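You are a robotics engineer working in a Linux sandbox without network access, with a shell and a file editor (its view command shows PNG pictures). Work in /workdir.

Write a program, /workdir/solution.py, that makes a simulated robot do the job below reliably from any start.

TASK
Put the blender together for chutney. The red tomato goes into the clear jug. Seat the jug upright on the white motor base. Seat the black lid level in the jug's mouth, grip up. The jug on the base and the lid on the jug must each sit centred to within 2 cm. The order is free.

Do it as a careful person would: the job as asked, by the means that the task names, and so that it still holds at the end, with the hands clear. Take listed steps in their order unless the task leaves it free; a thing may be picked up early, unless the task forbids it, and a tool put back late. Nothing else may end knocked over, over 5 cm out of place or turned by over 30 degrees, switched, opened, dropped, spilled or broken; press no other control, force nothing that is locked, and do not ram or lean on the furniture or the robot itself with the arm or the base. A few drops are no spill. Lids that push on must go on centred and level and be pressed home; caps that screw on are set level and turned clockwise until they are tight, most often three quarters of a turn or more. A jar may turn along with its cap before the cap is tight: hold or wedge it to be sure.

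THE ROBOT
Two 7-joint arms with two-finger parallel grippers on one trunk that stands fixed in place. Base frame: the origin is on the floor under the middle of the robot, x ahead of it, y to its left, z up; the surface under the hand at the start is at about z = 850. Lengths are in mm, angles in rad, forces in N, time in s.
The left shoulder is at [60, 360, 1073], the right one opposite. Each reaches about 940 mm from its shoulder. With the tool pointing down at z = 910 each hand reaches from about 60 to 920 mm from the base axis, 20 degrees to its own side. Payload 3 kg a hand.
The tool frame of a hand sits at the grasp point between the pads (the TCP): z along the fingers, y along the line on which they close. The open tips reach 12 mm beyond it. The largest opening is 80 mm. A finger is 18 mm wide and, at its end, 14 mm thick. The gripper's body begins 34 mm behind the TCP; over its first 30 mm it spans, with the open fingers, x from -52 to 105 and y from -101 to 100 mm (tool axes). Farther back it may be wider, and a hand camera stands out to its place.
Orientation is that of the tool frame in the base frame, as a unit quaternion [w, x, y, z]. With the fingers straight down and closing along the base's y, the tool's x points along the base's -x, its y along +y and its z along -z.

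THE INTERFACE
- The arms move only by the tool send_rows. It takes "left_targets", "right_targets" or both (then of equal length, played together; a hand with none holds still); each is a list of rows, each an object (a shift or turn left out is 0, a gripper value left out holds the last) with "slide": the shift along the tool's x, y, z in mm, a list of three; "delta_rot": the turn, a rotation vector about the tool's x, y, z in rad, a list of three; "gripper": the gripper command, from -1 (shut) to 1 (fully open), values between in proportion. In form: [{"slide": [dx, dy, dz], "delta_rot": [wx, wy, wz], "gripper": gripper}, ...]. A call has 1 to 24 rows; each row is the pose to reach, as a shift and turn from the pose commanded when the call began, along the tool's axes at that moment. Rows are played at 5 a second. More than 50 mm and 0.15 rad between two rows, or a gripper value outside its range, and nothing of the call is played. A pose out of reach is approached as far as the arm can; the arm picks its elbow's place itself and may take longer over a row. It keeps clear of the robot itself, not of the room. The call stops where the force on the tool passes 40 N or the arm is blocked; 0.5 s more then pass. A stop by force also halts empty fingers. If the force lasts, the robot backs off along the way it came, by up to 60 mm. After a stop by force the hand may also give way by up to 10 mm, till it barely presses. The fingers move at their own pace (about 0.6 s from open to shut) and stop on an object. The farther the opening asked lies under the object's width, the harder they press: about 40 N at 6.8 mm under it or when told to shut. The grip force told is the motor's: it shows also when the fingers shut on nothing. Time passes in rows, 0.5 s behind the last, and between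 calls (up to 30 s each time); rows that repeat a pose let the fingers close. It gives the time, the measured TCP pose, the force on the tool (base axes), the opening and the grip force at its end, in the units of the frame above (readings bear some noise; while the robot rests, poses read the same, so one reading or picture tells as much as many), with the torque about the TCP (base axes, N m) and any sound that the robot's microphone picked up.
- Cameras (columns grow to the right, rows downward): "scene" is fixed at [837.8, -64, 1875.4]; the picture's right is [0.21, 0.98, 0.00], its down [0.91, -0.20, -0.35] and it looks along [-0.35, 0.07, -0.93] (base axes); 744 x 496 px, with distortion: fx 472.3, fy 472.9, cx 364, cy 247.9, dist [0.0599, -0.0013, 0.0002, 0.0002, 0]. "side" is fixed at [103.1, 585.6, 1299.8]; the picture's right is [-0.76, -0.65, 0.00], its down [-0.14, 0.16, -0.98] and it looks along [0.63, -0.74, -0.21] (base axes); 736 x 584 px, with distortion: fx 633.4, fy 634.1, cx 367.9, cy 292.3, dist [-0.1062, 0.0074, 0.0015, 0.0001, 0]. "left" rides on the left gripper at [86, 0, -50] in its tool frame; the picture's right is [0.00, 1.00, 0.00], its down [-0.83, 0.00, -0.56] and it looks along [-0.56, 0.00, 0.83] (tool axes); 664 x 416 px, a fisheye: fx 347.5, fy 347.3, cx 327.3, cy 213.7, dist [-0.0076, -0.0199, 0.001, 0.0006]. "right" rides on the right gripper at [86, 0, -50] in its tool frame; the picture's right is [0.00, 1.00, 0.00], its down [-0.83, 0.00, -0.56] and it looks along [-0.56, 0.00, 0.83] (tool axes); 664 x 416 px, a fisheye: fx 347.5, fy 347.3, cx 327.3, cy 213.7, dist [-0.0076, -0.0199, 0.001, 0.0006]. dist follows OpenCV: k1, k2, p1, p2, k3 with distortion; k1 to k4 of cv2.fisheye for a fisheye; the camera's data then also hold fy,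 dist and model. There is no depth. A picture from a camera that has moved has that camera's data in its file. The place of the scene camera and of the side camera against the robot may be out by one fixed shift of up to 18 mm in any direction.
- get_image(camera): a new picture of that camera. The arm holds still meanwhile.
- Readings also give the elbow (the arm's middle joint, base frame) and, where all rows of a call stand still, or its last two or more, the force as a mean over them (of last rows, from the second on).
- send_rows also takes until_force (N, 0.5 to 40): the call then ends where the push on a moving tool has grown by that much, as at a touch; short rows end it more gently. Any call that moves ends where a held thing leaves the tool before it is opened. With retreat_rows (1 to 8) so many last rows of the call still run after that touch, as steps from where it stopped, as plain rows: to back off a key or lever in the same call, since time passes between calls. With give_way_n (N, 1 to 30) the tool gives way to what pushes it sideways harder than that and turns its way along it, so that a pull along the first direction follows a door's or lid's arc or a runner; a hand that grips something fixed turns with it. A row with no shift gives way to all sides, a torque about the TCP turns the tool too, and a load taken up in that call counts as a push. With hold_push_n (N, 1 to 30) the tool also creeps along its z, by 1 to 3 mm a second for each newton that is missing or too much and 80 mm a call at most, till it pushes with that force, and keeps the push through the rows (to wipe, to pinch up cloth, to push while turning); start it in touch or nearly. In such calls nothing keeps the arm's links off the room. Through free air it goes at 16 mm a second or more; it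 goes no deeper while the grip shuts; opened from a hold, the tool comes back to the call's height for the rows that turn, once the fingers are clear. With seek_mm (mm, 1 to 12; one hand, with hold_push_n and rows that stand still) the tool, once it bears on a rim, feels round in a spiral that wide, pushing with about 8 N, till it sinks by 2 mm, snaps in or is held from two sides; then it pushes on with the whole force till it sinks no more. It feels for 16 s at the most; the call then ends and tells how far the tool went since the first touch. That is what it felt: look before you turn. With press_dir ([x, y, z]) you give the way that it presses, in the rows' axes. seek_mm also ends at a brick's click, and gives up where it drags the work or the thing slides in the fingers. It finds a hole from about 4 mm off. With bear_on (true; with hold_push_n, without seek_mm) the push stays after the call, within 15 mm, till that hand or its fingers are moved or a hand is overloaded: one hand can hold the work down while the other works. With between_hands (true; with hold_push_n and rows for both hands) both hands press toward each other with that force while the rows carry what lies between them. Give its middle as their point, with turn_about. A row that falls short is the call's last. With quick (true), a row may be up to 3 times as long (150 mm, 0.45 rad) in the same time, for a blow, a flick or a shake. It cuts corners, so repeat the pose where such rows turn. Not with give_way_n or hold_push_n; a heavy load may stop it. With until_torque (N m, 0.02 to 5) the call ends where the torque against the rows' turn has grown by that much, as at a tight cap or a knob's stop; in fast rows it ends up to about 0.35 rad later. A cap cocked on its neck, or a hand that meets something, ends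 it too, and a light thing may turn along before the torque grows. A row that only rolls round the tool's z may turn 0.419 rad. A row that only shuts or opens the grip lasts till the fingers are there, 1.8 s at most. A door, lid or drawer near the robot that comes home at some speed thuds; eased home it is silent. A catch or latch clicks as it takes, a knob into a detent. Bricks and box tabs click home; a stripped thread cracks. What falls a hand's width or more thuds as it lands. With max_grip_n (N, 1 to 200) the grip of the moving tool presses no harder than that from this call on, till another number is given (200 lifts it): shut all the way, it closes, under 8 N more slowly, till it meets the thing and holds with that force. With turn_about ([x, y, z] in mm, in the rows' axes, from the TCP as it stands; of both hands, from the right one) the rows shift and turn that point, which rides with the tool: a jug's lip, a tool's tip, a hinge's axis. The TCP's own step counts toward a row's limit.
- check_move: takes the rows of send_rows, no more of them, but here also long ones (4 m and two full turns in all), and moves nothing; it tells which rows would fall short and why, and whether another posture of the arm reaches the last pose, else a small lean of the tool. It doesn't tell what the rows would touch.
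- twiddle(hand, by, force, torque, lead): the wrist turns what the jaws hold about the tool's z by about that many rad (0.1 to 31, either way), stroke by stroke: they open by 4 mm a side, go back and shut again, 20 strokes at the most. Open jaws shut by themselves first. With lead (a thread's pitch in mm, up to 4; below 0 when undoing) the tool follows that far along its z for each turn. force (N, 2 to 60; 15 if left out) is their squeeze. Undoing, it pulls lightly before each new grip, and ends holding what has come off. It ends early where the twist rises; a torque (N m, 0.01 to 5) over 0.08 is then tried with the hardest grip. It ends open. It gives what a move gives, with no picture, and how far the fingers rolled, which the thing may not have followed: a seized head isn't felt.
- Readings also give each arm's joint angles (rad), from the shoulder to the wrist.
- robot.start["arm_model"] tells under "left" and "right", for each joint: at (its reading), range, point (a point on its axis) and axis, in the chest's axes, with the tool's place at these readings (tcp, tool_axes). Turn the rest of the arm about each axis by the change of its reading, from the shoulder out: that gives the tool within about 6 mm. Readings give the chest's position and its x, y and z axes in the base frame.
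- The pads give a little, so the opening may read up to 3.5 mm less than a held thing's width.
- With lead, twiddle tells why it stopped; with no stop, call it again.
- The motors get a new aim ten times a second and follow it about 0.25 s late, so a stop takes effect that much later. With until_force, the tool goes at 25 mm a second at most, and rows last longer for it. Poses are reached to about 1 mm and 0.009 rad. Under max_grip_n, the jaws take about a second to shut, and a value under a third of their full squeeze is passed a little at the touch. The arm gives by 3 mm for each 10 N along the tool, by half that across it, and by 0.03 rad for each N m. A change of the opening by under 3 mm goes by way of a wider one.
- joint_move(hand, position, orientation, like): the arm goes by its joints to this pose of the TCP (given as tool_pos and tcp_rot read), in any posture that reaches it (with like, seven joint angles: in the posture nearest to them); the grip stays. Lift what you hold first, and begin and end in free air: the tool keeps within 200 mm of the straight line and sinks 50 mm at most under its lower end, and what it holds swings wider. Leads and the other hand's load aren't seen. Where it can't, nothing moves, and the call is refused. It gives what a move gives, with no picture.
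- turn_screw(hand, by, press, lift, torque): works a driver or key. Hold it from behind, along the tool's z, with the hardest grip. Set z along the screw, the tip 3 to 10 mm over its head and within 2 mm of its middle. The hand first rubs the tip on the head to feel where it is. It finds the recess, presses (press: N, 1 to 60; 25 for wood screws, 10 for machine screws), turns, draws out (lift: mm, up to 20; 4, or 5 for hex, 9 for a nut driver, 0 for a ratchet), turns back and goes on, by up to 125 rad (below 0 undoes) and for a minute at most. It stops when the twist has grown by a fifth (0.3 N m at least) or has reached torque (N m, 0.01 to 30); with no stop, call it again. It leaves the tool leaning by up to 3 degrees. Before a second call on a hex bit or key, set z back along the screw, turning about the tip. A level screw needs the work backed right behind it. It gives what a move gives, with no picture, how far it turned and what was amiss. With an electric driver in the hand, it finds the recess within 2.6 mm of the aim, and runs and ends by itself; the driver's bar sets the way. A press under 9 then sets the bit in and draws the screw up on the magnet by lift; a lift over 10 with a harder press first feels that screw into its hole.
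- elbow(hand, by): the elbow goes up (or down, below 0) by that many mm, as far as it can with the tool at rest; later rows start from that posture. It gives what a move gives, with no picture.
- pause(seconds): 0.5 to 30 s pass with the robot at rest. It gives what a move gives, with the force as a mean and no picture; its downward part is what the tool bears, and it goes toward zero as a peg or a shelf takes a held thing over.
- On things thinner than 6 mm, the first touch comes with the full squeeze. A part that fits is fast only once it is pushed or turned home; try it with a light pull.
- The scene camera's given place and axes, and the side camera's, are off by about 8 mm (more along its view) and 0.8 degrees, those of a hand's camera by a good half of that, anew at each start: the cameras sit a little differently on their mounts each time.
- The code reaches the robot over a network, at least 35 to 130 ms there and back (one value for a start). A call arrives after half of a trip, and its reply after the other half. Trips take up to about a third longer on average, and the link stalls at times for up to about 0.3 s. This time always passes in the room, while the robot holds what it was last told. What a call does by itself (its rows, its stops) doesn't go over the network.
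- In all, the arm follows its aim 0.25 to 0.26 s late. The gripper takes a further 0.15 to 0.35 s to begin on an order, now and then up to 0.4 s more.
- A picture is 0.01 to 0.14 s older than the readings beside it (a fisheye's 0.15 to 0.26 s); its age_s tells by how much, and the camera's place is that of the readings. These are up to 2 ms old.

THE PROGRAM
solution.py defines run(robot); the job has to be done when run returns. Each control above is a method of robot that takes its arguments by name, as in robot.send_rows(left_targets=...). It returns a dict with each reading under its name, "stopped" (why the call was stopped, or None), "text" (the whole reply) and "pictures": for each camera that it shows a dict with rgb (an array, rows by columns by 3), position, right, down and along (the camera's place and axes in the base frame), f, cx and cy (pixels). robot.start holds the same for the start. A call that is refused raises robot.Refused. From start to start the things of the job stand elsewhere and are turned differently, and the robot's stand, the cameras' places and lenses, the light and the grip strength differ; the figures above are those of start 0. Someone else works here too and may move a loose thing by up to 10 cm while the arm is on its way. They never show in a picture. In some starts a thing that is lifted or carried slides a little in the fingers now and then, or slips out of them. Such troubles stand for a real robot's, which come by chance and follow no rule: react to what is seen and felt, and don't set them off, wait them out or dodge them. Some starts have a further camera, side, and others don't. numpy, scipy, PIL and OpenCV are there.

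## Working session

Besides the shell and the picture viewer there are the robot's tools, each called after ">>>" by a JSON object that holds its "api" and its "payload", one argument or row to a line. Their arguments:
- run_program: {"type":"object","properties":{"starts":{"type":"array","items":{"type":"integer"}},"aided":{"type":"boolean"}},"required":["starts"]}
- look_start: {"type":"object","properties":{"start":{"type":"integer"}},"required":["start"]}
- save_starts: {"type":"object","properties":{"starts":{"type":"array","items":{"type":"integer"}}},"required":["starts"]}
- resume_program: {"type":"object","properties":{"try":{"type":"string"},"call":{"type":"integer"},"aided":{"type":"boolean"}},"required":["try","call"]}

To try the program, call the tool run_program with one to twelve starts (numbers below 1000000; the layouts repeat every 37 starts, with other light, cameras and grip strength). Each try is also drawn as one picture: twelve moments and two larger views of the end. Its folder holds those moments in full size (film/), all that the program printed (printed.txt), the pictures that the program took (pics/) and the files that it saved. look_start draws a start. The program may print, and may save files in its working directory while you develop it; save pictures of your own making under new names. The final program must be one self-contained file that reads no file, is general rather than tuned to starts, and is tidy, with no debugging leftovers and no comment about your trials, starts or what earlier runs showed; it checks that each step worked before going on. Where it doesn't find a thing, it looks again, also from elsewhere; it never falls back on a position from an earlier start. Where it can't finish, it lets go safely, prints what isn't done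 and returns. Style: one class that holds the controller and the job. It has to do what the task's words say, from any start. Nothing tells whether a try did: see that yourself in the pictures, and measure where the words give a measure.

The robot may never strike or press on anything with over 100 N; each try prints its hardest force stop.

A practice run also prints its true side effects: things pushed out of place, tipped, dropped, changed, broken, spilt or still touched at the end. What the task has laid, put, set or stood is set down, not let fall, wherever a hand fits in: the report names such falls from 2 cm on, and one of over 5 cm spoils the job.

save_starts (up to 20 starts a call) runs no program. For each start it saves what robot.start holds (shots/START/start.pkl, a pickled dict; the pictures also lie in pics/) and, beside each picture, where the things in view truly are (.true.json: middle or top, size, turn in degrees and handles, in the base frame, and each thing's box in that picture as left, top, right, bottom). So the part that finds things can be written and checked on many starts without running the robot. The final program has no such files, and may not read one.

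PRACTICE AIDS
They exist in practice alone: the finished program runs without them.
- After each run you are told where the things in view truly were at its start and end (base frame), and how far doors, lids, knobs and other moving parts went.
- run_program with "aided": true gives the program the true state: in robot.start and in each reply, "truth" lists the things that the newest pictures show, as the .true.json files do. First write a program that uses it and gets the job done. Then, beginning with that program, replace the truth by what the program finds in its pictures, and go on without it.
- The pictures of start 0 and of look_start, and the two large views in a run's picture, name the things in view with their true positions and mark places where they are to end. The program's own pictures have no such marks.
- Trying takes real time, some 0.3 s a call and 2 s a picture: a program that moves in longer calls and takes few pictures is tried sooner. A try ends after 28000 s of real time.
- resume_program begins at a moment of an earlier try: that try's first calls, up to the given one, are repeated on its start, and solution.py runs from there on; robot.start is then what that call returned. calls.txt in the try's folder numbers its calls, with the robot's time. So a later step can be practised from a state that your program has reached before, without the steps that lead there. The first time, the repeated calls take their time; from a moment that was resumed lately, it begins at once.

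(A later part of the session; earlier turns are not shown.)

```bash
cd /workdir/dev; cat p1_head.py p2_geo.py p3_vis.py
```

```text
"""Puts the blender together: tomato into the jug, jug onto the motor base, lid into the jug.

Things are found by fitting their round outlines to the pictures. The same fits tell how each
camera sits on its mount and how a thing hangs in the fingers. Routes are chosen on the arm model.

Lengths are in mm and angles in rad, in the robot's base frame. A thing's place is the middle of
its underside, and its x axis points to its handle. A hand pose is a vector (x, y, z, yaw, lean,
roll): yaw is the side on which the hand camera stands, lean tips the fingers from straight down
toward that side, and roll tips the line on which they close.
"""
from contextlib import suppress

import cv2
import numpy as np
from scipy.spatial.transform import Rotation

X, Y, Z = UPRIGHT = np.eye(3)
DEG = np.pi / 180
COMPASS = np.stack([np.cos(np.arange(24) * 15 * DEG), np.sin(np.arange(24) * 15 * DEG)], 1)
HANDS = ("right", "left")
OTHER = dict(zip(HANDS, HANDS[::-1]))
CAMERAS = HANDS + ("scene", "side")
BYSTANDERS = ("kettle", "timer")
THINGS = ("base", "lid", "jug", "tomato") + BYSTANDERS
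HAND_EYE, HAND_SIGHT = np.array([86, 0, -50]), np.array([-0.559, 0, 0.829])
LEANS = np.array([0, 15, 25, 35, 42, 49, 54, 58]) * DEG

ROUNDS = 18         # steps that may be begun, repeats included
LOOKS = 9           # looks for a thing before giving up
WORST_COST = 25.0   # plans that cost more are not used
CELL = 6.0          # spacing of the places tried in a search
HOVER = 22.0        # height over its seat at which a thing is lined up
STANDOFF = 180.0    # distance from the seat at which seat and grip are checked
GENTLE = 12.0       # mm a row near things

# Sizes; heights count from a thing's underside.
COUNTER = 850.0
TOMATO_GRIP, TOMATO_LUMPS = 31.0, 2.5
JUG_FLOOR, JUG_HEIGHT = 22.0, 205.0
WALL_RADIUS, WALL_TAPER, WALL_FACETS = 67.5, 2.5 * DEG, 14
BASE_HEIGHT = 150.0
LID_TOP, LID_PLUG = 25.0, 12.0

# The steps in their order. Each thing is carried at a pace (mm a row), goes on a support, at a
# height, within some play, and is set down with a press. The fingers go round it at about a lean
# (steepest at most) and an opening, squeeze, and then read within widths.
STEPS = {
    "tomato": dict(pace=25, support="jug", height=JUG_FLOOR, play=35,
                   lean=0, steepest=58 * DEG, opening=80, squeeze=15, widths=(45, 72)),
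    "jug": dict(pace=GENTLE, support="base", height=BASE_HEIGHT, play=9, press=2,
                lean=38 * DEG, steepest=49 * DEG, opening=44, squeeze=200, widths=(1, 14)),
    "lid": dict(pace=25, support="jug", height=JUG_HEIGHT - LID_PLUG, play=9, press=12,
                lean=15 * DEG, steepest=58 * DEG, opening=80, squeeze=200, widths=(42, 58)),
}

# Upright cylinders that cover each thing: (offset toward its handle, radius, height).
COLUMNS = {
    "base": [(0, 104, 110), (0, 76, 132), (0, 58, 156)],
    "lid": [(0, 74, 26), (0, 28, 40)],
    "jug": [(0, 72, 206), (100, 20, 188)],
    "tomato": [(0, 34, 60)],
    "kettle": [(0, 92, 60), (0, 78, 222), (-15, 20, 246), (112, 26, 206), (-62, 22, 215)],
    "timer": [(0, 34, 62)],
}

# Spheres (x, y, z, radius) that cover a carried thing, in its own frame.
LOADS = {
    "lid": np.array([(*60 * way, 13, 13) for way in COMPASS[::2]]),
    "jug": np.array([(*44 * way, 9, 9) for way in COMPASS[::3]]
                    + [(0, 0, 85, 64), (0, 0, 150, 70), (108, 0, 100, 13), (108, 0, 165, 13)]),
    "tomato": np.array([(0, 0, 28, 30)]),
}

# The radius within which a carried thing hides the room.
SHADOWS = {"lid": 76, "jug": 58, "tomato": 38}

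# The parts by whose outlines a thing is known: (picture layer, contrast, kind, shape).
GLASS = ("tint", 0.025, "outside", [(69.8, 203.2), (60.3, 46)])
OUTLINES = {
    "base": [("dark", 0.5, "outside", [(55.1, 156), (55.1, 147.5)]),
             ("dark", 0.5, "inside", [(52.2, 155.7), (46.2, 148.1)]),
             ("dark", 0.5, "outside", [(14.6, 148.1)])],
    "lid": [("dark", 0.5, "outside", [(73.3, 19.5), (73.3, 11.6)])],
    "jug": [("dark", 0.25, "outside", [(51.3, 27.5), (51.3, 0)]), GLASS],
    "seated jug": [("dark", 0.25, "outside", [(51.3, 27.5), (55.1, 6), (55.1, -2.5)]), GLASS],
    "tomato": [("red", 0.25, "outside", [(20, 47), (29, 36), (31.5, 26), (29, 15), (20, 5)])],
    "kettle": [("dark", 0.3, "outside", [(57, 210)]),
               ("dark", 0.3, "outside", [(57, 210), (88, 14), (88, 0)])],
    "timer": [("red", 0.25, "outside", [(21, 55), (26, 50), (26, 42)])],
}
HANDLES = {
    "jug": [("dark", 0.25, "tube", [(r, z, 8.6) for r, z in (
        (75.5, 74.7), (99.3, 85.1), (107.6, 98.8), (107.9, 130), (107.8, 161.5), (100.4, 174.3), (82, 177.3))])],
    "kettle": [("dark", 0.3, "tube", [(r, z, 10.5) for r, z in (
        (85, 51), (115, 58), (124, 85), (121, 130), (119, 170), (100, 192), (70, 193))])],
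}

# The least share of a thing's outlines that must fit, and how far (as a share) its sizes may be out.
MATCHES = {"base": 0.6, "lid": 0.65, "jug": 0.42, "seated jug": 0.6, "tomato": 0.55, "kettle": 0.35, "timer": 0.55}
ROUGHNESS = {"base": 0.003, "lid": 0.003, "jug": 0.006, "tomato": 0.025, "kettle": 0.03, "timer": 0.03}


def require(condition, setback):
    if not condition:
        raise RuntimeError(setback)


# ---------------------------------------------------------------- poses and arm geometry

def wrap(angle):
    return (angle + np.pi) % (2 * np.pi) - np.pi


def unit(vectors):
    return vectors / np.linalg.norm(vectors, axis=-1, keepdims=True)


def heading(angle):
    """Level unit vectors at these angles."""
    return np.stack([np.cos(angle), np.sin(angle), np.zeros_like(angle, float)], -1)


def bearing(vectors):
    """The angles at which these vectors point, seen from above."""
    return np.arctan2(vectors[..., 1], vectors[..., 0])


def turn(axis, angle):
    """Rotation matrices about one unit axis, for any array of angles."""
    k = np.cross(np.eye(3), axis)
    angle = np.asarray(angle, float)[..., None, None]
    return np.eye(3) + np.sin(angle) * k + (1 - np.cos(angle)) * (k @ k)


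def make_pose(point, yaw, lean=0.0, roll=0.0):
    point = np.asarray(point, float)
    return np.stack(np.broadcast_arrays(*np.moveaxis(point, -1, 0), yaw, lean, roll), -1)


def shifted(pose, shift):
    shift = np.asarray(shift, float)
    return pose + np.concatenate([shift, np.zeros_like(shift)], -1)


def at_height(pose, z):
    return shifted(pose, (z - pose[..., 2:3]) * Z)


def tool_axes(pose):
    """The tool's axes, as the columns of a matrix."""
    return turn(Z, pose[..., 3]) @ turn(X, pose[..., 5]) @ turn(Y, -pose[..., 4]) * [1, -1, -1]


def pose_of(point, axes):
    roll = np.arcsin(np.clip(-axes[2, 1], -1, 1))
    yaw = np.arctan2(axes[0, 1], -axes[1, 1])
    fingers = (turn(Z, yaw) @ turn(X, roll)).T @ axes[:, 2]
    return make_pose(point, yaw, np.arctan2(fingers[0], -fingers[2]), roll)


def righting(axes):
    """The least turn that sets a thing with these axes upright."""
    return Rotation.from_quat([*np.cross(axes[:, 2], Z), 1 + axes[2, 2]])


def finger_depth(lean, overhang):
    """How far the TCP can go under a rim before the gripper's body, overhanging so far, meets it."""
    return 34 * np.cos(lean) - overhang * np.sin(lean)


def shunning(yaws, tried):
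    """A cost on yaws near those already tried."""
    return np.exp(-(wrap(yaws[:, None] - np.array(tried)) / (30 * DEG)) ** 2).sum(1)


def forward(arm, joints):
    """TCP, tool axes, joint points and joint axes for a batch of postures."""
    rot, shift = np.tile(np.eye(3), (len(joints), 1, 1)), np.zeros((len(joints), 3))
    points, axes = [], []
    for k, (point, axis) in enumerate(zip(arm["points"], arm["axes"])):
        points.append(rot @ point + shift)
        axes.append(rot @ axis)
        rot = rot @ turn(axis, joints[:, k] - arm["at"][k])
        shift = points[-1] - rot @ point
    return rot @ arm["tcp"] + shift, rot @ arm["tool"], np.stack(points, 1), np.stack(axes, 1)


def follow(arm, joints, point, axes, steps):
    """Moves postures to tool poses by the least joint motion, as the arm's own control does."""
    for _ in range(steps):
        tcp, tool, points, joint_axes = forward(arm, joints)
        jacobian = np.concatenate([np.cross(joint_axes, tcp[:, None] - points) / 1000, joint_axes], 2)
        twist = Rotation.from_matrix(axes @ tool.transpose(0, 2, 1)).as_rotvec()
        error = np.concatenate([(point - tcp) / 1000, twist], 1)
        normal = jacobian.transpose(0, 2, 1) @ jacobian + 1e-4 * np.eye(6)
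        step = (jacobian @ np.linalg.solve(normal, error[..., None]))[..., 0]
        step /= np.maximum(1, np.abs(step).max(1, keepdims=True) / 0.5)
        joints = np.clip(joints + step, arm["low"], arm["high"])
    return joints


# Spheres (x, y, z, radius) in the tool frame: open fingers, body, cameras, wrist.
FINGER_SPHERES = 4
HAND_SPHERES = np.array(
    [[0, side * y, z, r] for side in (-1, 1) for y, z, r in ((46, 0, 11), (54, -22, 12))]
    + [[0, y, z, r] for y in (-80, -40, 0, 40, 80) for z, r in ((-54, 20), (-78, 28))]
    + [[94, 0, -62, 25], [58, 0, -88, 13], [-46, 0, -70, 22], [0, 0, -130, 48], [0, 0, -200, 52],
       [0, 0, -245, 50], [-40, 40, -132, 34], [40, -40, -132, 34]], float)
WAITING_SPHERES = ((0, 55, -55, 68), (0, -55, -55, 68), (70, 0, -70, 60), (0, 0, -150, 85), (0, 0, -260, 85))
FINGER_MASK = ((7, 4, 14), (9, -8, 14), (14, -20, 14), (24, -30, 16), (34, -40, 18))
ARM_RADII = np.array([65, 65, 64, 64, 62, 60, 48, 48, 58, 58.0])


def body_spheres(arm, joints, load=None):
    """Centres and radii of spheres that cover hand and arm, then those of the load."""
    tcp, tool, points, axes = forward(arm, joints)
    elbow, wrist = points[:, 3], points[:, 4]
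    forearm = axes[:, 4] * np.sign(np.sum(axes[:, 4] * (wrist - elbow), 1, keepdims=True))
    links = [points[:, 2], (points[:, 1] + points[:, 2]) / 2, elbow + 35 * axes[:, 3],
             elbow - 35 * axes[:, 3], wrist - 330 * forearm, wrist - 230 * forearm]
    links += [wrist - back * forearm + side * axes[:, 5]
              for back, side in ((110, 45), (110, -45), (0, 50), (0, -50))]
    to_base = tool.transpose(0, 2, 1)
    centres = [tcp[:, None] + HAND_SPHERES[:, :3] @ to_base, np.stack(links, 1)]
    radii = [HAND_SPHERES[:, 3], ARM_RADII]
    if load is not None:
        centres.append(tcp[:, None] + load[..., :3] @ to_base)
        radii.append(load[0, :, 3])
    return np.concatenate(centres, 1), np.concatenate(radii)


def clearance(centres, radii, columns):
    """Least gap between spheres and upright cylinders (x, y, radius, top), for each cylinder."""
    beside = np.hypot(centres[..., 0, None] - columns[:, 0], centres[..., 1, None] - columns[:, 1])
    beside, above = beside - columns[:, 2], centres[..., 2, None] - columns[:, 3]
    gap = np.hypot(np.maximum(beside, 0), np.maximum(above, 0)) + np.minimum(np.maximum(beside, above), 0)
    return (gap - radii[:, None]).min(1)


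def grid(*values):
    """All combinations of the values, as flat arrays."""
    return [g.ravel() for g in np.meshgrid(*[np.asarray(v, float) for v in values], indexing="ij")]


# ---------------------------------------------------------------- pictures

def project(view, points):
    """Pixel columns and rows of points in the base frame."""
    x, y, z = np.moveaxis((points - view["eye"]).astype(np.float32) @ view["axes"].astype(np.float32), -1, 0)
    k = view["dist"]
    if view["fisheye"]:
        radius = np.hypot(x, y) + 1e-6
        angle = np.minimum(np.arctan2(radius, z), 1.5)
        s = angle * angle
        gain = angle * (1 + s * (k[0] + s * (k[1] + s * (k[2] + s * k[3])))) / radius
        u, v = x * gain, y * gain
    else:
        depth = np.maximum(z, 0.6 * np.hypot(x, y) + 1e-3)
        x, y = x / depth, y / depth
        s = x * x + y * y
        gain = 1 + s * (k[0] + s * (k[1] + s * k[4]))
        u = x * gain + 2 * k[2] * x * y + k[3] * (s + 2 * x * x)
        v = y * gain + 2 * k[3] * x * y + k[2] * (s + 2 * y * y)
    return view["cx"] + view["f"] * u, view["cy"] + view["fy"] * v


def make_view(camera, picture, spheres):
    """A picture as layers of darkness, redness and tint, blank where the spheres hide the room."""
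    axes = np.stack([picture["right"], picture["down"], picture["along"]], 1)
    view = {key: float(picture[key]) for key in ("f", "fy", "cx", "cy")}
    view.update(camera=camera, dist=[float(k) for k in picture["dist"]], fisheye=picture["model"] == "fisheye",
                eye=np.array(picture["position"], float), axes=Rotation.from_matrix(axes).as_matrix())
    view["given"] = view["eye"], view["axes"]
    red, green, blue = cv2.split(cv2.GaussianBlur(picture["rgb"].astype(np.float32) + 8, (0, 0), 0.7))
    hidden = np.zeros(red.shape, np.uint8)
    if view["fisheye"]:
        rows, columns = np.indices(red.shape)
        hidden[np.hypot(columns - view["cx"], rows - view["cy"]) > view["f"]] = 1
    for centre, radius in zip(spheres[:, :3], spheres[:, 3]):
        sight = centre - view["eye"]
        if sight @ axes[:, 2] > radius:
            across = np.linalg.svd(sight[None])[2][1:]
            rim = np.stack(project(view, centre + radius * COMPASS @ across), 1)
            cv2.fillConvexPoly(hidden, np.round(rim).astype(np.int32), 1)
    other = np.maximum(green, blue)
    layers = dict(dark=-np.log(np.maximum(red, other)), red=1 - other / red,
                  tint=cv2.GaussianBlur(np.log((green + blue) / (2 * red)), (0, 0), 1.2))
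    view["layers"] = {name: np.where(hidden, np.float32("nan"), layer) for name, layer in layers.items()}
    return view


def sample(view, layer, points):
    """A layer's values at points (n, m, 3); not a number where they are out of sight."""
    u, v = project(view, points)
    return cv2.remap(view["layers"][layer], u, v, cv2.INTER_LINEAR, borderValue=float("nan"))


def outline(kind, shape, eye, count):
    """Points of a part's outline as seen from eye, with the ways across and along it there.

    The part is the outside or the inside of a round body with a profile of (radius, height), or
    a tube along a path of (radius, height, half width). All is in the thing's own frame.
    """
    shape = np.array(shape, float)
    if kind == "tube":
        leg, share = np.divmod((np.arange(count) // 2 + 0.5) * (len(shape) - 1) / (count // 2), 1)
        start, step = shape[leg.astype(int)], np.diff(shape, axis=0)[leg.astype(int)]
        middles, tangents = (start + share[:, None] * step)[:, :2] @ [X, Z], step[:, :2] @ [X, Z]
        ways = unit(np.cross(tangents, middles - eye[..., None, :])) * np.resize([1, -1], count)[:, None]
        return middles + (start + share[:, None] * step)[:, 2:] * ways, ways, tangents
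    side = 1 if kind == "outside" else -1
    ways = heading((np.arange(count) + 0.5) * 2 * np.pi / count)
    radius, height = shape.T
    reach = (radius - (eye @ ways.T)[..., None]) / np.maximum(eye[..., 2, None, None] - height, 1)
    pick = np.argmax(side * reach, -1)
    return radius[pick][..., None] * ways + height[pick][..., None] * Z, side * ways, np.cross(Z, ways)


def likeness(view, parts, feet, axes, gap, count=24):
    """How well the parts' outlines show (-1 to 1) for each of these places and turns of a thing."""
    eyes, to_base = ((view["eye"] - feet)[:, None] @ axes)[:, 0], np.swapaxes(axes, -1, -2)
    drops = []
    for layer, contrast, kind, shape in parts:
        points, ways, _ = outline(kind, shape, eyes, count)
        points, step = feet[:, None] + points @ to_base, gap * ways @ to_base
        drops.append((sample(view, layer, points - step) - sample(view, layer, points + step)) / contrast)
    drops = np.clip(np.concatenate(drops, 1), -1, 1)
    return np.nansum(drops, 1) / np.maximum(np.isfinite(drops).sum(1), 0.6 * drops.shape[1])


def hunt(view, parts, foot, axes, pivot, spread):
    """Tries shifts, and turns about the pivot, of about this spread; gives the pose that shows best."""
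    random = np.random.default_rng(0)
    size = 150 * int(np.sum(np.array(spread) > [4, 4, 4, 0.01, 0.01, 0.01]) + 1)
    moves = random.normal(size=(4 * size, 6))
    moves[0] = 0
    for scatter, gap in zip(np.geomspace(0.5, 0.04, 12), np.geomspace(5, 1.5, 12)):
        turns = Rotation.from_rotvec((moves * spread)[:, 3:]).as_matrix()
        feet = pivot + turns @ (foot - pivot) + (moves * spread)[:, :3]
        order = np.argsort(0.004 * np.square(moves).sum(1) - likeness(view, parts, feet, turns @ axes, gap))
        best = moves[order[:size // 20]]
        moves = np.vstack([best, np.repeat(best, 19, 0) + scatter * random.normal(size=(19 * len(best), 6))])
    return feet[order[0]], turns[order[0]] @ axes


def edges(view, parts, foot, axes, pixels, count=64):
    """Finds the edges within some pixels of a thing's outlines.

    Gives the outline points, the normals of the planes of sight through their edges, the edges'
    strengths (not a number where out of sight) and the pixels that a mm makes at each.
    """
    found, rows = [], np.arange(count)
    steps = np.arange(-pixels - 2, pixels + 2.1, 0.5)
    for layer, contrast, kind, shape in parts:
        points, ways, tangents = (v @ axes.T for v in outline(kind, shape, (view["eye"] - foot) @ axes, count))
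        sight = points + foot - view["eye"]
        across = unit(np.cross(tangents, sight))
        across *= np.sign(np.sum(across * ways, 1))[:, None]
        scale = view["f"] / np.linalg.norm(sight, axis=1)
        step = across / scale[:, None]
        values = sample(view, layer, (points + foot)[:, None] + steps[:, None] * step[:, None])
        hidden = np.isnan(values).any(1)
        values = np.nan_to_num(values)
        levels = -np.exp(-values) if layer == "dark" else values
        slope = np.roll(levels, 1, 1) - np.roll(levels, -1, 1)
        peak = np.argmax((slope * np.exp(-0.5 * (steps / pixels) ** 2))[:, 4:-4], 1) + 4
        before, at, after = (slope[rows, peak + k] for k in (-1, 0, 1))
        offset = steps[peak] + np.clip((after - before) / np.maximum(8 * at - 4 * (before + after), 1e-6), -0.5, 0.5)
        strength = np.clip((values[rows, peak - 4] - values[rows, peak + 4]) / contrast, 0, 1)
        normals = unit(np.cross(tangents, sight + offset[:, None] * step))
        found.append((points + foot, normals, np.where(hidden, np.nan, strength), scale))
    return [np.concatenate(column) for column in zip(*found)]


def fit(view, parts, foot, axes, slack, lumps=0.0):
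    """Fits a thing's pose to the edges near its outlines; the pose may be out by slack, the shape by lumps."""
    prior, moved = np.diag(1 / np.square(slack)), np.zeros(6)
    give = lumps * view["f"] / np.linalg.norm(foot - view["eye"])
    for pixels in give + np.array([6, 4, 3, 2.5]):
        points, normals, strength, scale = edges(view, parts, foot, axes, pixels)
        miss = np.sum(normals * (view["eye"] - points), 1) * scale
        jacobian = np.concatenate([normals, np.cross(points - foot, normals)], 1) * scale[:, None]
        step = np.zeros(6)
        for width in np.geomspace(pixels, 1 + give, 6):
            weight = 0.2 * np.nan_to_num(strength) / (1 + ((miss - jacobian @ step) / width) ** 2) ** 2
            certainty = jacobian.T * weight @ jacobian + prior
            step = np.linalg.solve(certainty, jacobian.T @ (weight * miss) - prior @ moved)
        moved += step
        foot, axes = foot + step[:3], Rotation.from_rotvec(step[3:]).as_matrix() @ axes
    share = np.isfinite(strength).mean()
    close = np.abs(miss - jacobian @ step) < 1 + give + 0.6 * scale
    return dict(at=foot, axes=axes, doubt=np.linalg.inv(certainty)[:3, :3],
                match=np.mean(np.nan_to_num(strength) * close) / max(share, 0.5))


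def raised(foot):
    """Whether a thing at this place stands on something other than the counter."""
    return foot[2] > COUNTER + 10


def guise(name, foot):
    """On the base, the jug's foot and the collar round it show as one."""
    return "seated jug" if name == "jug" and raised(foot) else name


# ---------------------------------------------------------------- the belief
# A belief is a Kalman filter's state and covariance: each camera's error of mounting (a shift and
# a turn in its own axes), then each thing's place.

SLOTS = {name: slice(6 * k, 6 * k + 6) for k, name in enumerate(CAMERAS)}
SLOTS.update({name: slice(6 * len(CAMERAS) + 3 * k, 6 * len(CAMERAS) + 3 * k + 3) for k, name in enumerate(THINGS)})


def first_belief():
    on_hand, fixed = [4, 4, 4] + [0.35 * DEG] * 3, [10, 10, 14] + [0.6 * DEG] * 3
    spread = np.concatenate([on_hand if camera in HANDS else fixed for camera in CAMERAS] + [np.ones(3 * len(THINGS))])
    return np.zeros(len(spread)), np.diag(spread ** 2)


def renewed(belief, name, foot):
    """The belief with a thing put about here; on the counter its height is known well."""
    (state, doubt), slot = (part.copy() for part in belief), SLOTS[name]
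    state[slot] = [*foot[:2], foot[2] if raised(foot) else COUNTER]
    doubt[slot, :] = doubt[:, slot] = 0
    doubt[slot, slot] = np.diag(np.square([60, 60, 8 if raised(foot) else 0.4]))
    return state, doubt


def mount_effect(view, point):
    """How a point seems to shift with each error of the camera's mount."""
    return np.hstack([view["axes"], np.cross(view["axes"].T, point - view["eye"]).T])


def fused(belief, name, view, found):
    """The belief bettered by a fit, or None if the two don't agree."""
    (state, doubt), mount, place = belief, SLOTS[view["camera"]], SLOTS[name]
    effect = np.zeros((3, len(state)))
    effect[:, place], effect[:, mount] = np.eye(3), mount_effect(view, found["at"])
    miss = found["at"] - state[place] - effect[:, mount] @ (state[mount] - view["mount"])
    sight = found["at"] - view["eye"]
    rough = max(ROUGHNESS[name], 0.015 * raised(state[place]))
    noise = found["doubt"] + rough ** 2 * (np.outer(sight, sight) + 130 ** 2 * np.eye(3))
    trust = np.linalg.inv(effect @ doubt @ effect.T + noise)
    if miss @ trust @ miss > 18:
        return None
    gain = doubt @ effect.T @ trust
    return state + gain @ miss, doubt - gain @ effect @ doubt
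```

```bash
cd /workdir/dev; cat p4_ctl.py
```

```text
class BlenderJob:
    """Drives the two arms and does the job."""

    def __init__(self, robot):
        self.robot, self.reading = robot, robot.start
        self.cameras = list(robot.start["pictures"])
        self.belief = first_belief()
        self.things, self.doubted, self.held = {}, set(THINGS), None
        self.tried = {name: [] for name in STEPS}
        self.barred = {hand: [] for hand in HANDS}
        self.arms, self.roomy = {}, []
        chest, chest_axes = np.array(robot.start["chest position"]), np.array(robot.start["chest axes"])
        for hand in HANDS:
            model = robot.start["arm_model"][hand]
            low, high = np.array(model["range"]).T
            self.arms[hand] = dict(
                at=np.array(model["at"]), low=low, high=high,
                points=chest + np.array(model["point"]) @ chest_axes, axes=unit(np.array(model["axis"]) @ chest_axes),
                tcp=chest + np.array(model["tcp"]) @ chest_axes,
                tool=Rotation.from_matrix((np.array(model["tool_axes"]) @ chest_axes).T).as_matrix())
            centres, radii = body_spheres(self.arms[hand], self.joints(hand)[None])
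            own_room = [self.shoulder(hand) - 150 * X, self.shoulder(hand), self.berth(hand)]
            self.roomy += [*np.column_stack([centres[0, :, :2], radii])] + [(*point[:2], 105) for point in own_room]
        self.views = [self.view_of(camera, picture) for camera, picture in robot.start["pictures"].items()]

    # ------------------------------------------------------------ readings and motion

    def call(self, name, **arguments):
        try:
            reply = getattr(self.robot, name)(**arguments)
        except self.robot.Refused as refusal:
            raise RuntimeError(f"the robot refused: {refusal}") from refusal
        if "clock" in reply:
            self.reading = reply
        return reply

    def joints(self, hand):
        return np.array(self.reading[f"{hand}_joint angles"], float)

    def shoulder(self, hand):
        return self.arms[hand]["points"][0]

    def berth(self, hand):
        """The pose in which a hand waits out of the way, its camera on the counter."""
        return make_pose(self.shoulder(hand) * [1, 0.95, 0] + [400, 0, COUNTER + 470], np.pi)

    def frame(self, hand):
        """The measured TCP and tool axes."""
        w, x, y, z = self.reading[f"{hand}_tcp_rot"]
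        return np.array(self.reading[f"{hand}_tool_pos"], float), Rotation.from_quat([x, y, z, w]).as_matrix()

    def pose(self, hand):
        return pose_of(*self.frame(hand))

    def distance(self, hand, pose):
        return np.linalg.norm(self.frame(hand)[0] - pose[:3])

    def opening(self, hand):
        return self.reading[f"{hand}_opening"]

    def holding(self):
        """Whether the thing that the fingers took still keeps them apart."""
        return self.opening(self.held["hand"]) > STEPS[self.held["name"]]["widths"][0]

    def send(self, hand, poses, **options):
        """Plays these poses as rows; tells whether they were stopped."""
        point, axes = self.frame(hand)
        twists = Rotation.from_matrix(axes.T @ tool_axes(poses)).as_rotvec()
        rows = [{"slide": slide.tolist(), "delta_rot": twist.tolist()}
                for slide, twist in zip((poses[:, :3] - point) @ axes, twists)]
        stopped = self.call("send_rows", **{f"{hand}_targets": rows}, **options)["stopped"]
        if self.held:
            require(self.holding(), f"the {self.held['name']} slipped out of the fingers")
        return bool(stopped)

    def confirm(self, hand, goal, stopped):
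        """Checks that a hand has got to a pose; if not, later plans keep away from that pose."""
        if stopped or self.distance(hand, goal) > 10:
            self.barred[hand].append(goal)
            raise RuntimeError(f"the {hand} hand did not get to {goal[:3].round()}")

    def span(self, hand, goal):
        start = self.pose(hand)
        way = goal - start
        way[3] = wrap(way[3])
        return start, way

    def move(self, hand, goal, step=36.0):
        """Goes to a pose in a straight line, easing in and out."""
        for _ in range(8):
            start, way = self.span(hand, goal)
            length = max(np.linalg.norm(way[:3]), 330 * np.abs(way[3:]).sum()) / step
            pieces = max(1, np.ceil(length / 18))
            pace = np.array([0.3, 0.7] + [1] * int(length / pieces) + [0.6, 0.25, 0, 0])
            stopped = self.send(hand, start + np.outer(np.cumsum(pace) / pace.sum() / pieces, way))
            if stopped or pieces == 1:
                break
        self.confirm(hand, goal, stopped)

    def lift(self, hand, height, step=GENTLE):
        self.move(hand, shifted(self.pose(hand), height * Z), step)

    def feel(self, hand, goal, step=3.0):
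        """Creeps toward a pose; tells whether the tool met something on the way."""
        for _ in range(8):
            start, way = self.span(hand, goal)
            count = max(1, int(np.ceil(np.linalg.norm(way[:3]) / step)))
            shares = np.minimum(np.arange(1, min(count + 2, 24) + 1) / count, 1)
            if self.send(hand, start + np.outer(shares, way), until_force=3.5):
                return True
            if shares[-1] == 1:
                break
        return False

    def bear(self, hand, force):
        """From a touch, sinks or eases off until the tool presses down with this force."""
        for _ in range(8):
            missing = force - self.call("pause", seconds=1.0)[f"{hand}_contact_force"][2]
            if abs(missing) < 2 + 0.1 * force:
                break
            self.send(hand, np.array([shifted(self.pose(hand), -np.clip(missing / 2.5, -3.5, 3.5) * Z)] * 3))

    def grip(self, hand, opening, force=200):
        rows = [{"gripper": opening / 40 - 1}] * (7 if force < 200 else 3)
        self.call("send_rows", **{f"{hand}_targets": rows}, max_grip_n=force)

    def swing(self, plan):
        """Goes by the joints, through free air, to the first pose of a plan."""
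        hand, pose, stopped = plan["hand"], plan["route"][0], True
        x, y, z, w = Rotation.from_matrix(tool_axes(pose)).as_quat()
        with suppress(RuntimeError):
            stopped = self.call("joint_move", hand=hand, position=pose[:3].tolist(),
                                orientation=[w, x, y, z], like=plan["joints"].tolist())["stopped"]
        self.confirm(hand, pose, stopped)

    # ------------------------------------------------------------ planning

    def columns(self, without=()):
        """The known things as upright cylinders (x, y, radius, top)."""
        found = []
        for name, thing in self.things.items():
            for reach, radius, top in COLUMNS[name] if name not in without else []:
                x, y, z = thing["at"] + reach * thing["axes"][:, 0]
                found.append((x, y, radius, z + top))
        return np.array(found).reshape(-1, 4)

    def ceiling(self):
        """A height that nothing on the counter passes."""
        return self.columns()[:, 3].max(initial=COUNTER + 250)

    def strain(self, hand, joints, columns, room, load=None):
        """The cost of postures: near things, the waiting hand or joint limits, or outside the room known free."""
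        arm, berth = self.arms[hand], self.berth(OTHER[hand])
        centres, radii = body_spheres(arm, joints, load)
        gap = clearance(centres, radii, columns).min(1, initial=100)
        for *centre, radius in WAITING_SPHERES:
            apart = np.linalg.norm(centres - berth[:3] - tool_axes(berth) @ centre, axis=-1)
            gap = np.minimum(gap, (apart - radii - radius).min(1))
        bulk = slice(FINGER_SPHERES, len(HAND_SPHERES) + len(ARM_RADII))
        height = (centres[:, bulk, 2] - radii[bulk]).min(1) - COUNTER
        leeway = np.repeat([45, 26, 13], [len(HAND_SPHERES), len(ARM_RADII), len(radii) - bulk.stop])
        beyond = (((centres[..., :2] @ COMPASS.T - room).max(2) + radii) / leeway).max(1)
        slack = np.minimum(joints - arm["low"], arm["high"] - joints).min(1)
        excess = [(28 - gap) / 12, (22 - height) / 8, beyond, (0.5 - slack) / 0.22, (1 - joints[:, 3]) / 0.2]
        return np.sum(np.maximum(excess, 0) ** 3, 0)

    def seeds(self, hand, poses, swivel):
        """Postures from which to solve for these poses, the elbow swung aside by swivel."""
        arm = self.arms[hand]
        sense = np.sign(arm["axes"][:, 2])
        aim = bearing(poses[:, :3] - self.shoulder(hand))
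        rest_turn = bearing(arm["tcp"] - self.shoulder(hand)) - pose_of(arm["tcp"], arm["tool"])[3]
        joints = np.tile([0, 0.3, 0, 1.7, 0, 1.2, 0], (len(poses), 1))
        joints[:, 0], joints[:, 2] = (aim + swivel) * sense[0], -swivel * sense[2]
        middle = (arm["low"][6] + arm["high"][6]) / 2
        joints[:, 6] = middle + wrap(arm["at"][6] + (poses[:, 3] - aim + rest_turn) * sense[6] - middle)
        return np.clip(joints, arm["low"], arm["high"])

    def stretch(self, hand, poses):
        """How far the arm must stretch for these poses, as a share of its length."""
        fingers = tool_axes(poses)[..., 2]
        aim = poses[..., :3] - 207 * fingers - self.shoulder(hand)
        along = np.sum(aim * fingers, -1)
        across = np.linalg.norm(aim - along[..., None] * fingers, axis=-1)
        return np.hypot(along, across - 88) / 718

    def plan(self, hand, routes, costs, legs, best=None):
        """Plays routes (n, poses, 6) on the arm model; gives the best plan, or the one passed in.

        legs holds for each leg its obstacles and, route by route, the spheres that ride in the tool
        frame. An empty hand swings to the first pose in a posture of choice; a full one is there.
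        """
        arm, now, limit = self.arms[hand], self.joints(hand), best["cost"] if best else WORST_COST
        discs = np.vstack([self.roomy, self.columns()[:, :3]])
        room = (discs[:, :2] @ COMPASS.T + discs[:, 2:]).max(0)
        for pose in self.barred[hand]:
            apart = np.concatenate([(routes - pose)[..., :3] / 70, wrap(routes - pose)[..., 3:] / (30 * DEG)], -1)
            costs = costs + 8 * np.exp(-np.sum(apart ** 2, -1)).max(1)
        index = np.flatnonzero((self.stretch(hand, routes).max(1) < 1) & (costs < limit))
        if not len(index):
            return best
        if self.held:
            entry, worst = np.tile(now, (len(index), 1)), np.zeros(len(index))
        else:
            index, swivel = np.repeat(index, 3), np.tile([-0.9, 0, 0.9], len(index))
            first = routes[index, 0]
            entry = follow(arm, self.seeds(hand, first, swivel), first[:, :3], tool_axes(first), 12)
            worst = np.max([self.strain(hand, now + share * (entry - now), self.columns(), room)
                            for share in np.linspace(0.15, 1, 7)], 0)
        joints, ways = entry, np.diff(routes, axis=1)
        for leg, (columns, loads) in enumerate(legs):
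            way = ways[index, leg]
            length = max(np.linalg.norm(way[:, :3], axis=1).max() / 45, np.abs(way[:, 3:]).max() * 4)
            for share in np.linspace(0, 1, int(length) + 2)[1:]:
                pose = routes[index, leg] + share * ways[index, leg]
                joints = follow(arm, joints, pose[:, :3], tool_axes(pose), 3)
                missed = np.linalg.norm(forward(arm, joints)[0] - pose[:, :3], axis=1) > 3
                strain = self.strain(hand, joints, columns, room, None if loads is None else loads[index])
                worst = np.maximum(worst, strain + WORST_COST * missed)
                fair = worst + costs[index] < limit
                if not fair.any():
                    return best
                index, joints, entry, worst = index[fair], joints[fair], entry[fair], worst[fair]
        total = worst + costs[index] + 0.03 * np.abs(entry - now).sum(1)
        k = np.argmin(total)
        return dict(hand=hand, route=routes[index[k]], joints=entry[k], cost=total[k]) if total[k] < limit else best

    def plan_visit(self, hands, poses, costs):
        """Plans a swing to the best of these poses that lies high over the counter."""
        best, costs = None, costs + WORST_COST * (poses[:, 2] < self.ceiling() + 60)
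        for hand in hands:
            best = self.plan(hand, np.stack([poses] * 2, 1), costs, [(self.columns(), None)], best)
        require(best, "no free way through the air")
        return best

    def park(self, hand):
        if self.distance(hand, self.berth(hand)) > 20:
            self.swing(self.plan_visit([hand], self.berth(hand)[None], np.zeros(1)))

    def begin(self, plan):
        """Parks the other hand and swings to the start of a plan."""
        self.park(OTHER[plan["hand"]])
        self.swing(plan)

    def grasps(self, name, lean):
        """The poses with this lean in which the fingers can take a thing, and their costs."""
        thing, yaw, side, costs = self.things[name], np.arange(0, 360, 15) * DEG, 0, 0
        if name == "tomato":
            offset = TOMATO_GRIP * Z
        elif name == "lid":
            tip_depth, tip_lead = 12 * np.cos(lean) + 9 * np.sin(lean), max(12 * np.sin(lean) - 9 * np.cos(lean), 0)
            offset = (LID_TOP + max(tip_depth, -6 - finger_depth(lean, 52)) - 4) * Z - tip_lead / 2 * heading(yaw)
        else:
            facet, side = grid(np.arange(1.5, WALL_FACETS - 1, 0.5), [-1, 1])
            handle = bearing(thing["axes"][:, 0])
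            wall = handle + 2 * np.pi * facet / WALL_FACETS
            yaw = wall - side * np.pi / 2
            offset = (WALL_RADIUS * heading(wall) - 3 * np.sin(lean) * heading(yaw)
                      + (JUG_HEIGHT - min(18, finger_depth(lean, 16) - 1.5)) * Z)
            on_a_ridge, handle_unseen = facet % 1 == 0, np.minimum((wrap(yaw - handle) / (65 * DEG)) ** 4, 2.5)
            costs = 4 * on_a_ridge + handle_unseen
        costs = costs + shunning(yaw, self.tried[name]) + ((lean - STEPS[name]["lean"]) / (28 * DEG)) ** 2
        return make_pose(thing["at"] + offset, yaw, lean, -side * WALL_TAPER), costs

    def plan_step(self, hand, name, foot, axes, grasps, costs, best=None):
        """Plans to take a thing in one of these grasps to its seat, turning it on the way if that helps.

        The route runs through: back from the grasp, above it, the grasp, lifted, over the seat, placed.
        """
        support, seat = STEPS[name]["support"], self.seat(name)
        top = self.things[support]["at"][2] + max(column[2] for column in COLUMNS[support])
        leans = grasps[:1, 4]
        if name == "tomato":
            seat[2] = top - TOMATO_GRIP - finger_depth(0, 0)
            leans = np.array([35, 50] if raised(self.things[support]["at"]) else [0, 25]) * DEG
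        index, change, headroom, lean = grid(range(len(grasps)), np.arange(-120, 121, 10 if self.held else 20) * DEG,
                                             [14, 26, 115] if self.held else [30, 120], leans)
        grasp, costs = grasps[index.astype(int)], costs[index.astype(int)]
        offset = (turn(Z, change) @ (grasp[:, :3] - foot)[..., None])[..., 0]
        placed = make_pose(seat + offset, grasp[:, 3] + change, lean, grasp[:, 5])
        over = shifted(placed, (top + headroom - seat[2])[:, None] * Z)
        above = at_height(grasp, np.maximum(over[:, 2:3], grasp[:, 2:3] + 50))
        back = shifted(above, -40 * tool_axes(grasp)[..., 2])
        routes = np.stack([back, above, grasp, at_height(grasp, over[:, 2:3]), over, placed], 1)
        loads = np.tile(LOADS[name].astype(float), (len(grasp), 1, 1))
        loads[..., :3] = (foot + LOADS[name][:, :3] @ axes.T - grasp[:, None, :3]) @ tool_axes(grasp)
        others = self.columns([name, "tomato"])
        legs = [(others, None)] * 3 + [(others, loads), (self.columns([name, "tomato", support]), None)]
        costs = costs + 0.15 * np.abs(change) + np.abs(headroom - 28) / 40 + 4 * (lean - leans[0])
        begin = 2 if self.held else 0
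        return self.plan(hand, routes[:, begin:], costs, legs[begin:], best)

    def choose(self, name):
        """The best hand, grasp and route for a step; None if there is no way."""
        thing, best = self.things[name], None
        for lean in LEANS[LEANS <= STEPS[name]["steepest"]]:
            for hand in HANDS:
                best = self.plan_step(hand, name, thing["at"], thing["axes"], *self.grasps(name, lean), best)
        return best
```

```bash
cd /workdir/dev; cat p5_see.py
```

```text
    # ------------------------------------------------------------ seeing

    def view_of(self, camera, picture, spheres=()):
        """A picture made ready for use, with the robot's own parts and these spheres blanked out."""
        spheres = list(spheres)
        for hand in HANDS:
            if hand == camera:
                point, axes = self.frame(hand)
                spheres += [(*point + axes @ [0, side * (self.opening(hand) / 2 + y), z], radius)
                            for side in (-1, 1) for y, z, radius in FINGER_MASK]
            else:
                centres, radii = body_spheres(self.arms[hand], self.joints(hand)[None])
                spheres += list(np.column_stack([centres[0], radii]))
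        return make_view(camera, picture, np.array(spheres))

    def look(self, camera, past_load=True):
        load = [(*self.load()[0] + 20 * Z, SHADOWS[self.held["name"]])] if self.held and past_load else []
        return self.view_of(camera, self.call("get_image", camera=camera)["pictures"][camera], load)

    def true_up(self, view):
        """Corrects a view by what is known of its camera's mount."""
        eye, axes = view["given"]
        view["mount"] = self.belief[0][SLOTS[view["camera"]]]
        view["axes"] = axes @ Rotation.from_rotvec(-view["mount"][3:]).as_matrix()
        view["eye"] = eye - view["axes"] @ view["mount"][:3]

    def blur(self, view, point):
        """How far a point seen in this view may be out, from what is not known of the mount."""
        slot, effect = SLOTS[view["camera"]], mount_effect(view, point)
        return np.sqrt(np.diag(effect @ self.belief[1][slot, slot] @ effect.T).max())

    def measure(self, name, view, foot, axes, reach):
        """Fits a standing thing to a view, within about reach of this pose; None if it isn't there."""
        self.true_up(view)
        blur, up, seen_as = self.blur(view, foot), raised(foot), guise(name, foot)
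        tilt = 0.04 if up and name != "tomato" else 1e-4
        spin = 0.1 if name in HANDLES else 1e-4
        parts = OUTLINES[seen_as] + HANDLES.get(name, [])
        foot, axes = hunt(view, parts, foot, axes, foot, (reach + blur, reach + blur, blur + 4 * up, tilt, tilt, spin))
        # A tomato may lie any way up, but so loose a fit also takes in the timer's red top.
        lumps = TOMATO_LUMPS if name == "tomato" and "timer" in self.things else 0
        found = fit(view, parts, foot, axes, (40, 40, 40, tilt, tilt, spin), lumps)
        between_fingers = np.linalg.norm(foot - view["eye"]) < 150
        return found if found["match"] > MATCHES[seen_as] * (0.6 if between_fingers else 1) else None

    def keep(self, name, belief, axes):
        self.belief = belief
        self.things[name] = dict(axes=axes)
        for other, thing in self.things.items():
            thing["at"] = belief[0][SLOTS[other]]

    def expect(self, name, foot, axes):
        """Notes where a thing should now stand, until a look confirms it."""
        self.keep(name, renewed(self.belief, name, foot), righting(axes).as_matrix() @ axes)
        self.doubted.add(name)

    def track(self, name, view):
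        """Finds a standing thing again near its known place; tells whether it is there."""
        thing = self.things[name]
        found = self.measure(name, view, thing["at"], thing["axes"], 7)
        if found is None:
            return False
        moved = renewed(self.belief, name, [*found["at"][:2], thing["at"][2]])
        for belief in [moved] if raised(thing["at"]) else [self.belief, moved]:
            if belief := fused(belief, name, view, found):
                self.keep(name, belief, found["axes"])
                return True
        return False

    def sight(self, name, hand):
        """Looks whether a thing still stands where it did; other things in view help to true up the camera."""
        view = self.look(hand)
        for other in ("base", "jug", "lid"):
            covered = other == "base" and raised(self.things["jug"]["at"])
            if other != name and other not in self.doubted and not covered and not raised(self.things[other]["at"]):
                self.track(other, view)
        return self.track(name, view)

    def likely_places(self, name, views, floor):
        """The places on a level where most views agree that the thing shows."""
        xs, ys = np.arange(100, 1150, CELL), np.arange(-1000, 1000, CELL)
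        feet = np.stack(np.broadcast_arrays(xs[:, None], ys, floor), -1)
        parts, votes = OUTLINES[guise(name, feet[0, 0])], 0
        for view in views:
            self.true_up(view)
            score = np.array([likeness(view, parts, row, UPRIGHT, 4, 16) for row in feet], np.float32)
            size = 2 * int(1 + 1.5 * self.blur(view, feet.mean((0, 1))) / CELL) + 1
            disc = cv2.getStructuringElement(cv2.MORPH_ELLIPSE, (size, size))
            votes = votes + np.maximum(cv2.dilate(score, disc), 0) ** 2
        votes, places = cv2.GaussianBlur(votes, (0, 0), 1), []
        for _ in range(3):
            places.append(feet.reshape(-1, 3)[np.argmax(votes)])
            votes[np.linalg.norm(feet - places[-1], axis=-1) < 70] = 0
        return places

    def facing(self, name, views, foot):
        """A thing's axes, by the side on which its handle shows."""
        if name not in HANDLES:
            return UPRIGHT
        turns, votes = turn(Z, np.arange(0, 360, 4) * DEG), 0
        for view in views:
            spread = [4 + self.blur(view, foot)] * 2 + [0] * 4
            seen, _ = hunt(view, OUTLINES[guise(name, foot)], foot, UPRIGHT, foot, spread)
            votes = votes + np.maximum(likeness(view, HANDLES[name], np.tile(seen, (90, 1)), turns, 6), 0) ** 2
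        return turns[np.argmax(votes)]

    def find(self, name, views):
        """Searches the views for a thing. Gives the likeliest place and whether it surely is there."""
        guesses = []
        for floor in [COUNTER, self.seat(name)[2]] if self.tried.get(name) else [COUNTER]:
            for foot in self.likely_places(name, views, floor):
                axes = self.facing(name, views, foot)
                fits = [(view, self.measure(name, view, foot, axes, 5)) for view in views]
                fits = sorted((pair for pair in fits if pair[1]), key=lambda pair: np.trace(pair[1]["doubt"]))
                belief, used = renewed(self.belief, name, foot), []
                for view, found in fits:
                    if better := fused(belief, name, view, found):
                        belief = better
                        used.append(dict(found, camera=view["camera"]))
                if "timer" in self.things and np.linalg.norm(belief[0][SLOTS[name]] - self.things["timer"]["at"]) < 50:
                    used = []
                guesses.append((sum(found["match"] for found in used), foot, belief, used))
        _, foot, belief, used = max(guesses, key=lambda guess: guess[0])
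        sure = len(used) > 1 and (name not in STEPS or any(found["camera"] in HANDS for found in used))
        if sure:
            self.keep(name, belief, used[0]["axes"])
        return foot, sure

    def inspect(self, target, tried, slant=0.0):
        """Looks down at a point with a hand's camera, at about this slant and from a side not yet tried."""
        yaw, lean, distance = grid(np.arange(0, 360, 30) * DEG, np.arange(-10, 81, 15) * DEG, range(320, 680, 70))
        axes = tool_axes(make_pose(target, yaw, lean))
        points = target - axes @ HAND_EYE - distance[:, None] * (axes @ HAND_SIGHT)
        askew = np.arccos(-axes[:, 2] @ HAND_SIGHT) - slant
        costs = (askew / (20 * DEG)) ** 2 + (distance - 320) / 100 + 3 * shunning(yaw, tried)
        plan = self.plan_visit(HANDS, make_pose(points, yaw, lean), costs)
        tried.append(plan["route"][0, 3])
        self.begin(plan)
        self.views.append(self.look(plan["hand"]))
        return self.views[-1]

    def examine(self, name):
        """Looks closely, from two sides if need be, whether a thing is where it is thought to be."""
        foot, tried, found = self.things[name]["at"], [], False
        slant = 40 * DEG if name == "lid" and raised(foot) else 0.0
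        for _ in range(2):
            found |= self.track(name, self.inspect(foot + 0.7 * COLUMNS[name][0][2] * Z, tried, slant))
            if found and (not raised(foot) or self.seated(name)):
                break
        return found

    def search(self, name):
        """Searches the counter for a thing, looking again from elsewhere; tells whether it was found."""
        tried, hint = [], None
        for look in range(2 if name in BYSTANDERS else LOOKS):
            if look == 1:
                for hand in HANDS:
                    self.park(hand)
                self.views += [self.look(camera) for camera in self.cameras]
            elif look > 1:
                across = self.shoulder(HANDS[look // 2 % 2]) * [0, 0.6, 0] + [680, 0, COUNTER]
                with suppress(RuntimeError):
                    self.inspect(across if look % 2 else hint, tried)
            hint, sure = self.find(name, self.views[-6:])
            if sure and (not raised(self.things[name]["at"]) or self.examine(name)):
                return True
        return False

    def survey(self):
        """Makes sure of each thing whose place is in doubt; tells whether the job's things were all found."""
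        for name in [name for name in THINGS if name in self.doubted]:
            known = name in self.things
            if known and name == "tomato" and raised(self.things[name]["at"]):
                self.expect(name, self.seat(name), UPRIGHT)
            under_lid = name == "jug" and raised(self.things["lid"]["at"])
            if not (under_lid or known and self.examine(name) or self.search(name) or name in BYSTANDERS):
                print(f"The {name} is nowhere to be seen standing.")
                return False
            self.doubted.remove(name)
        return True
```

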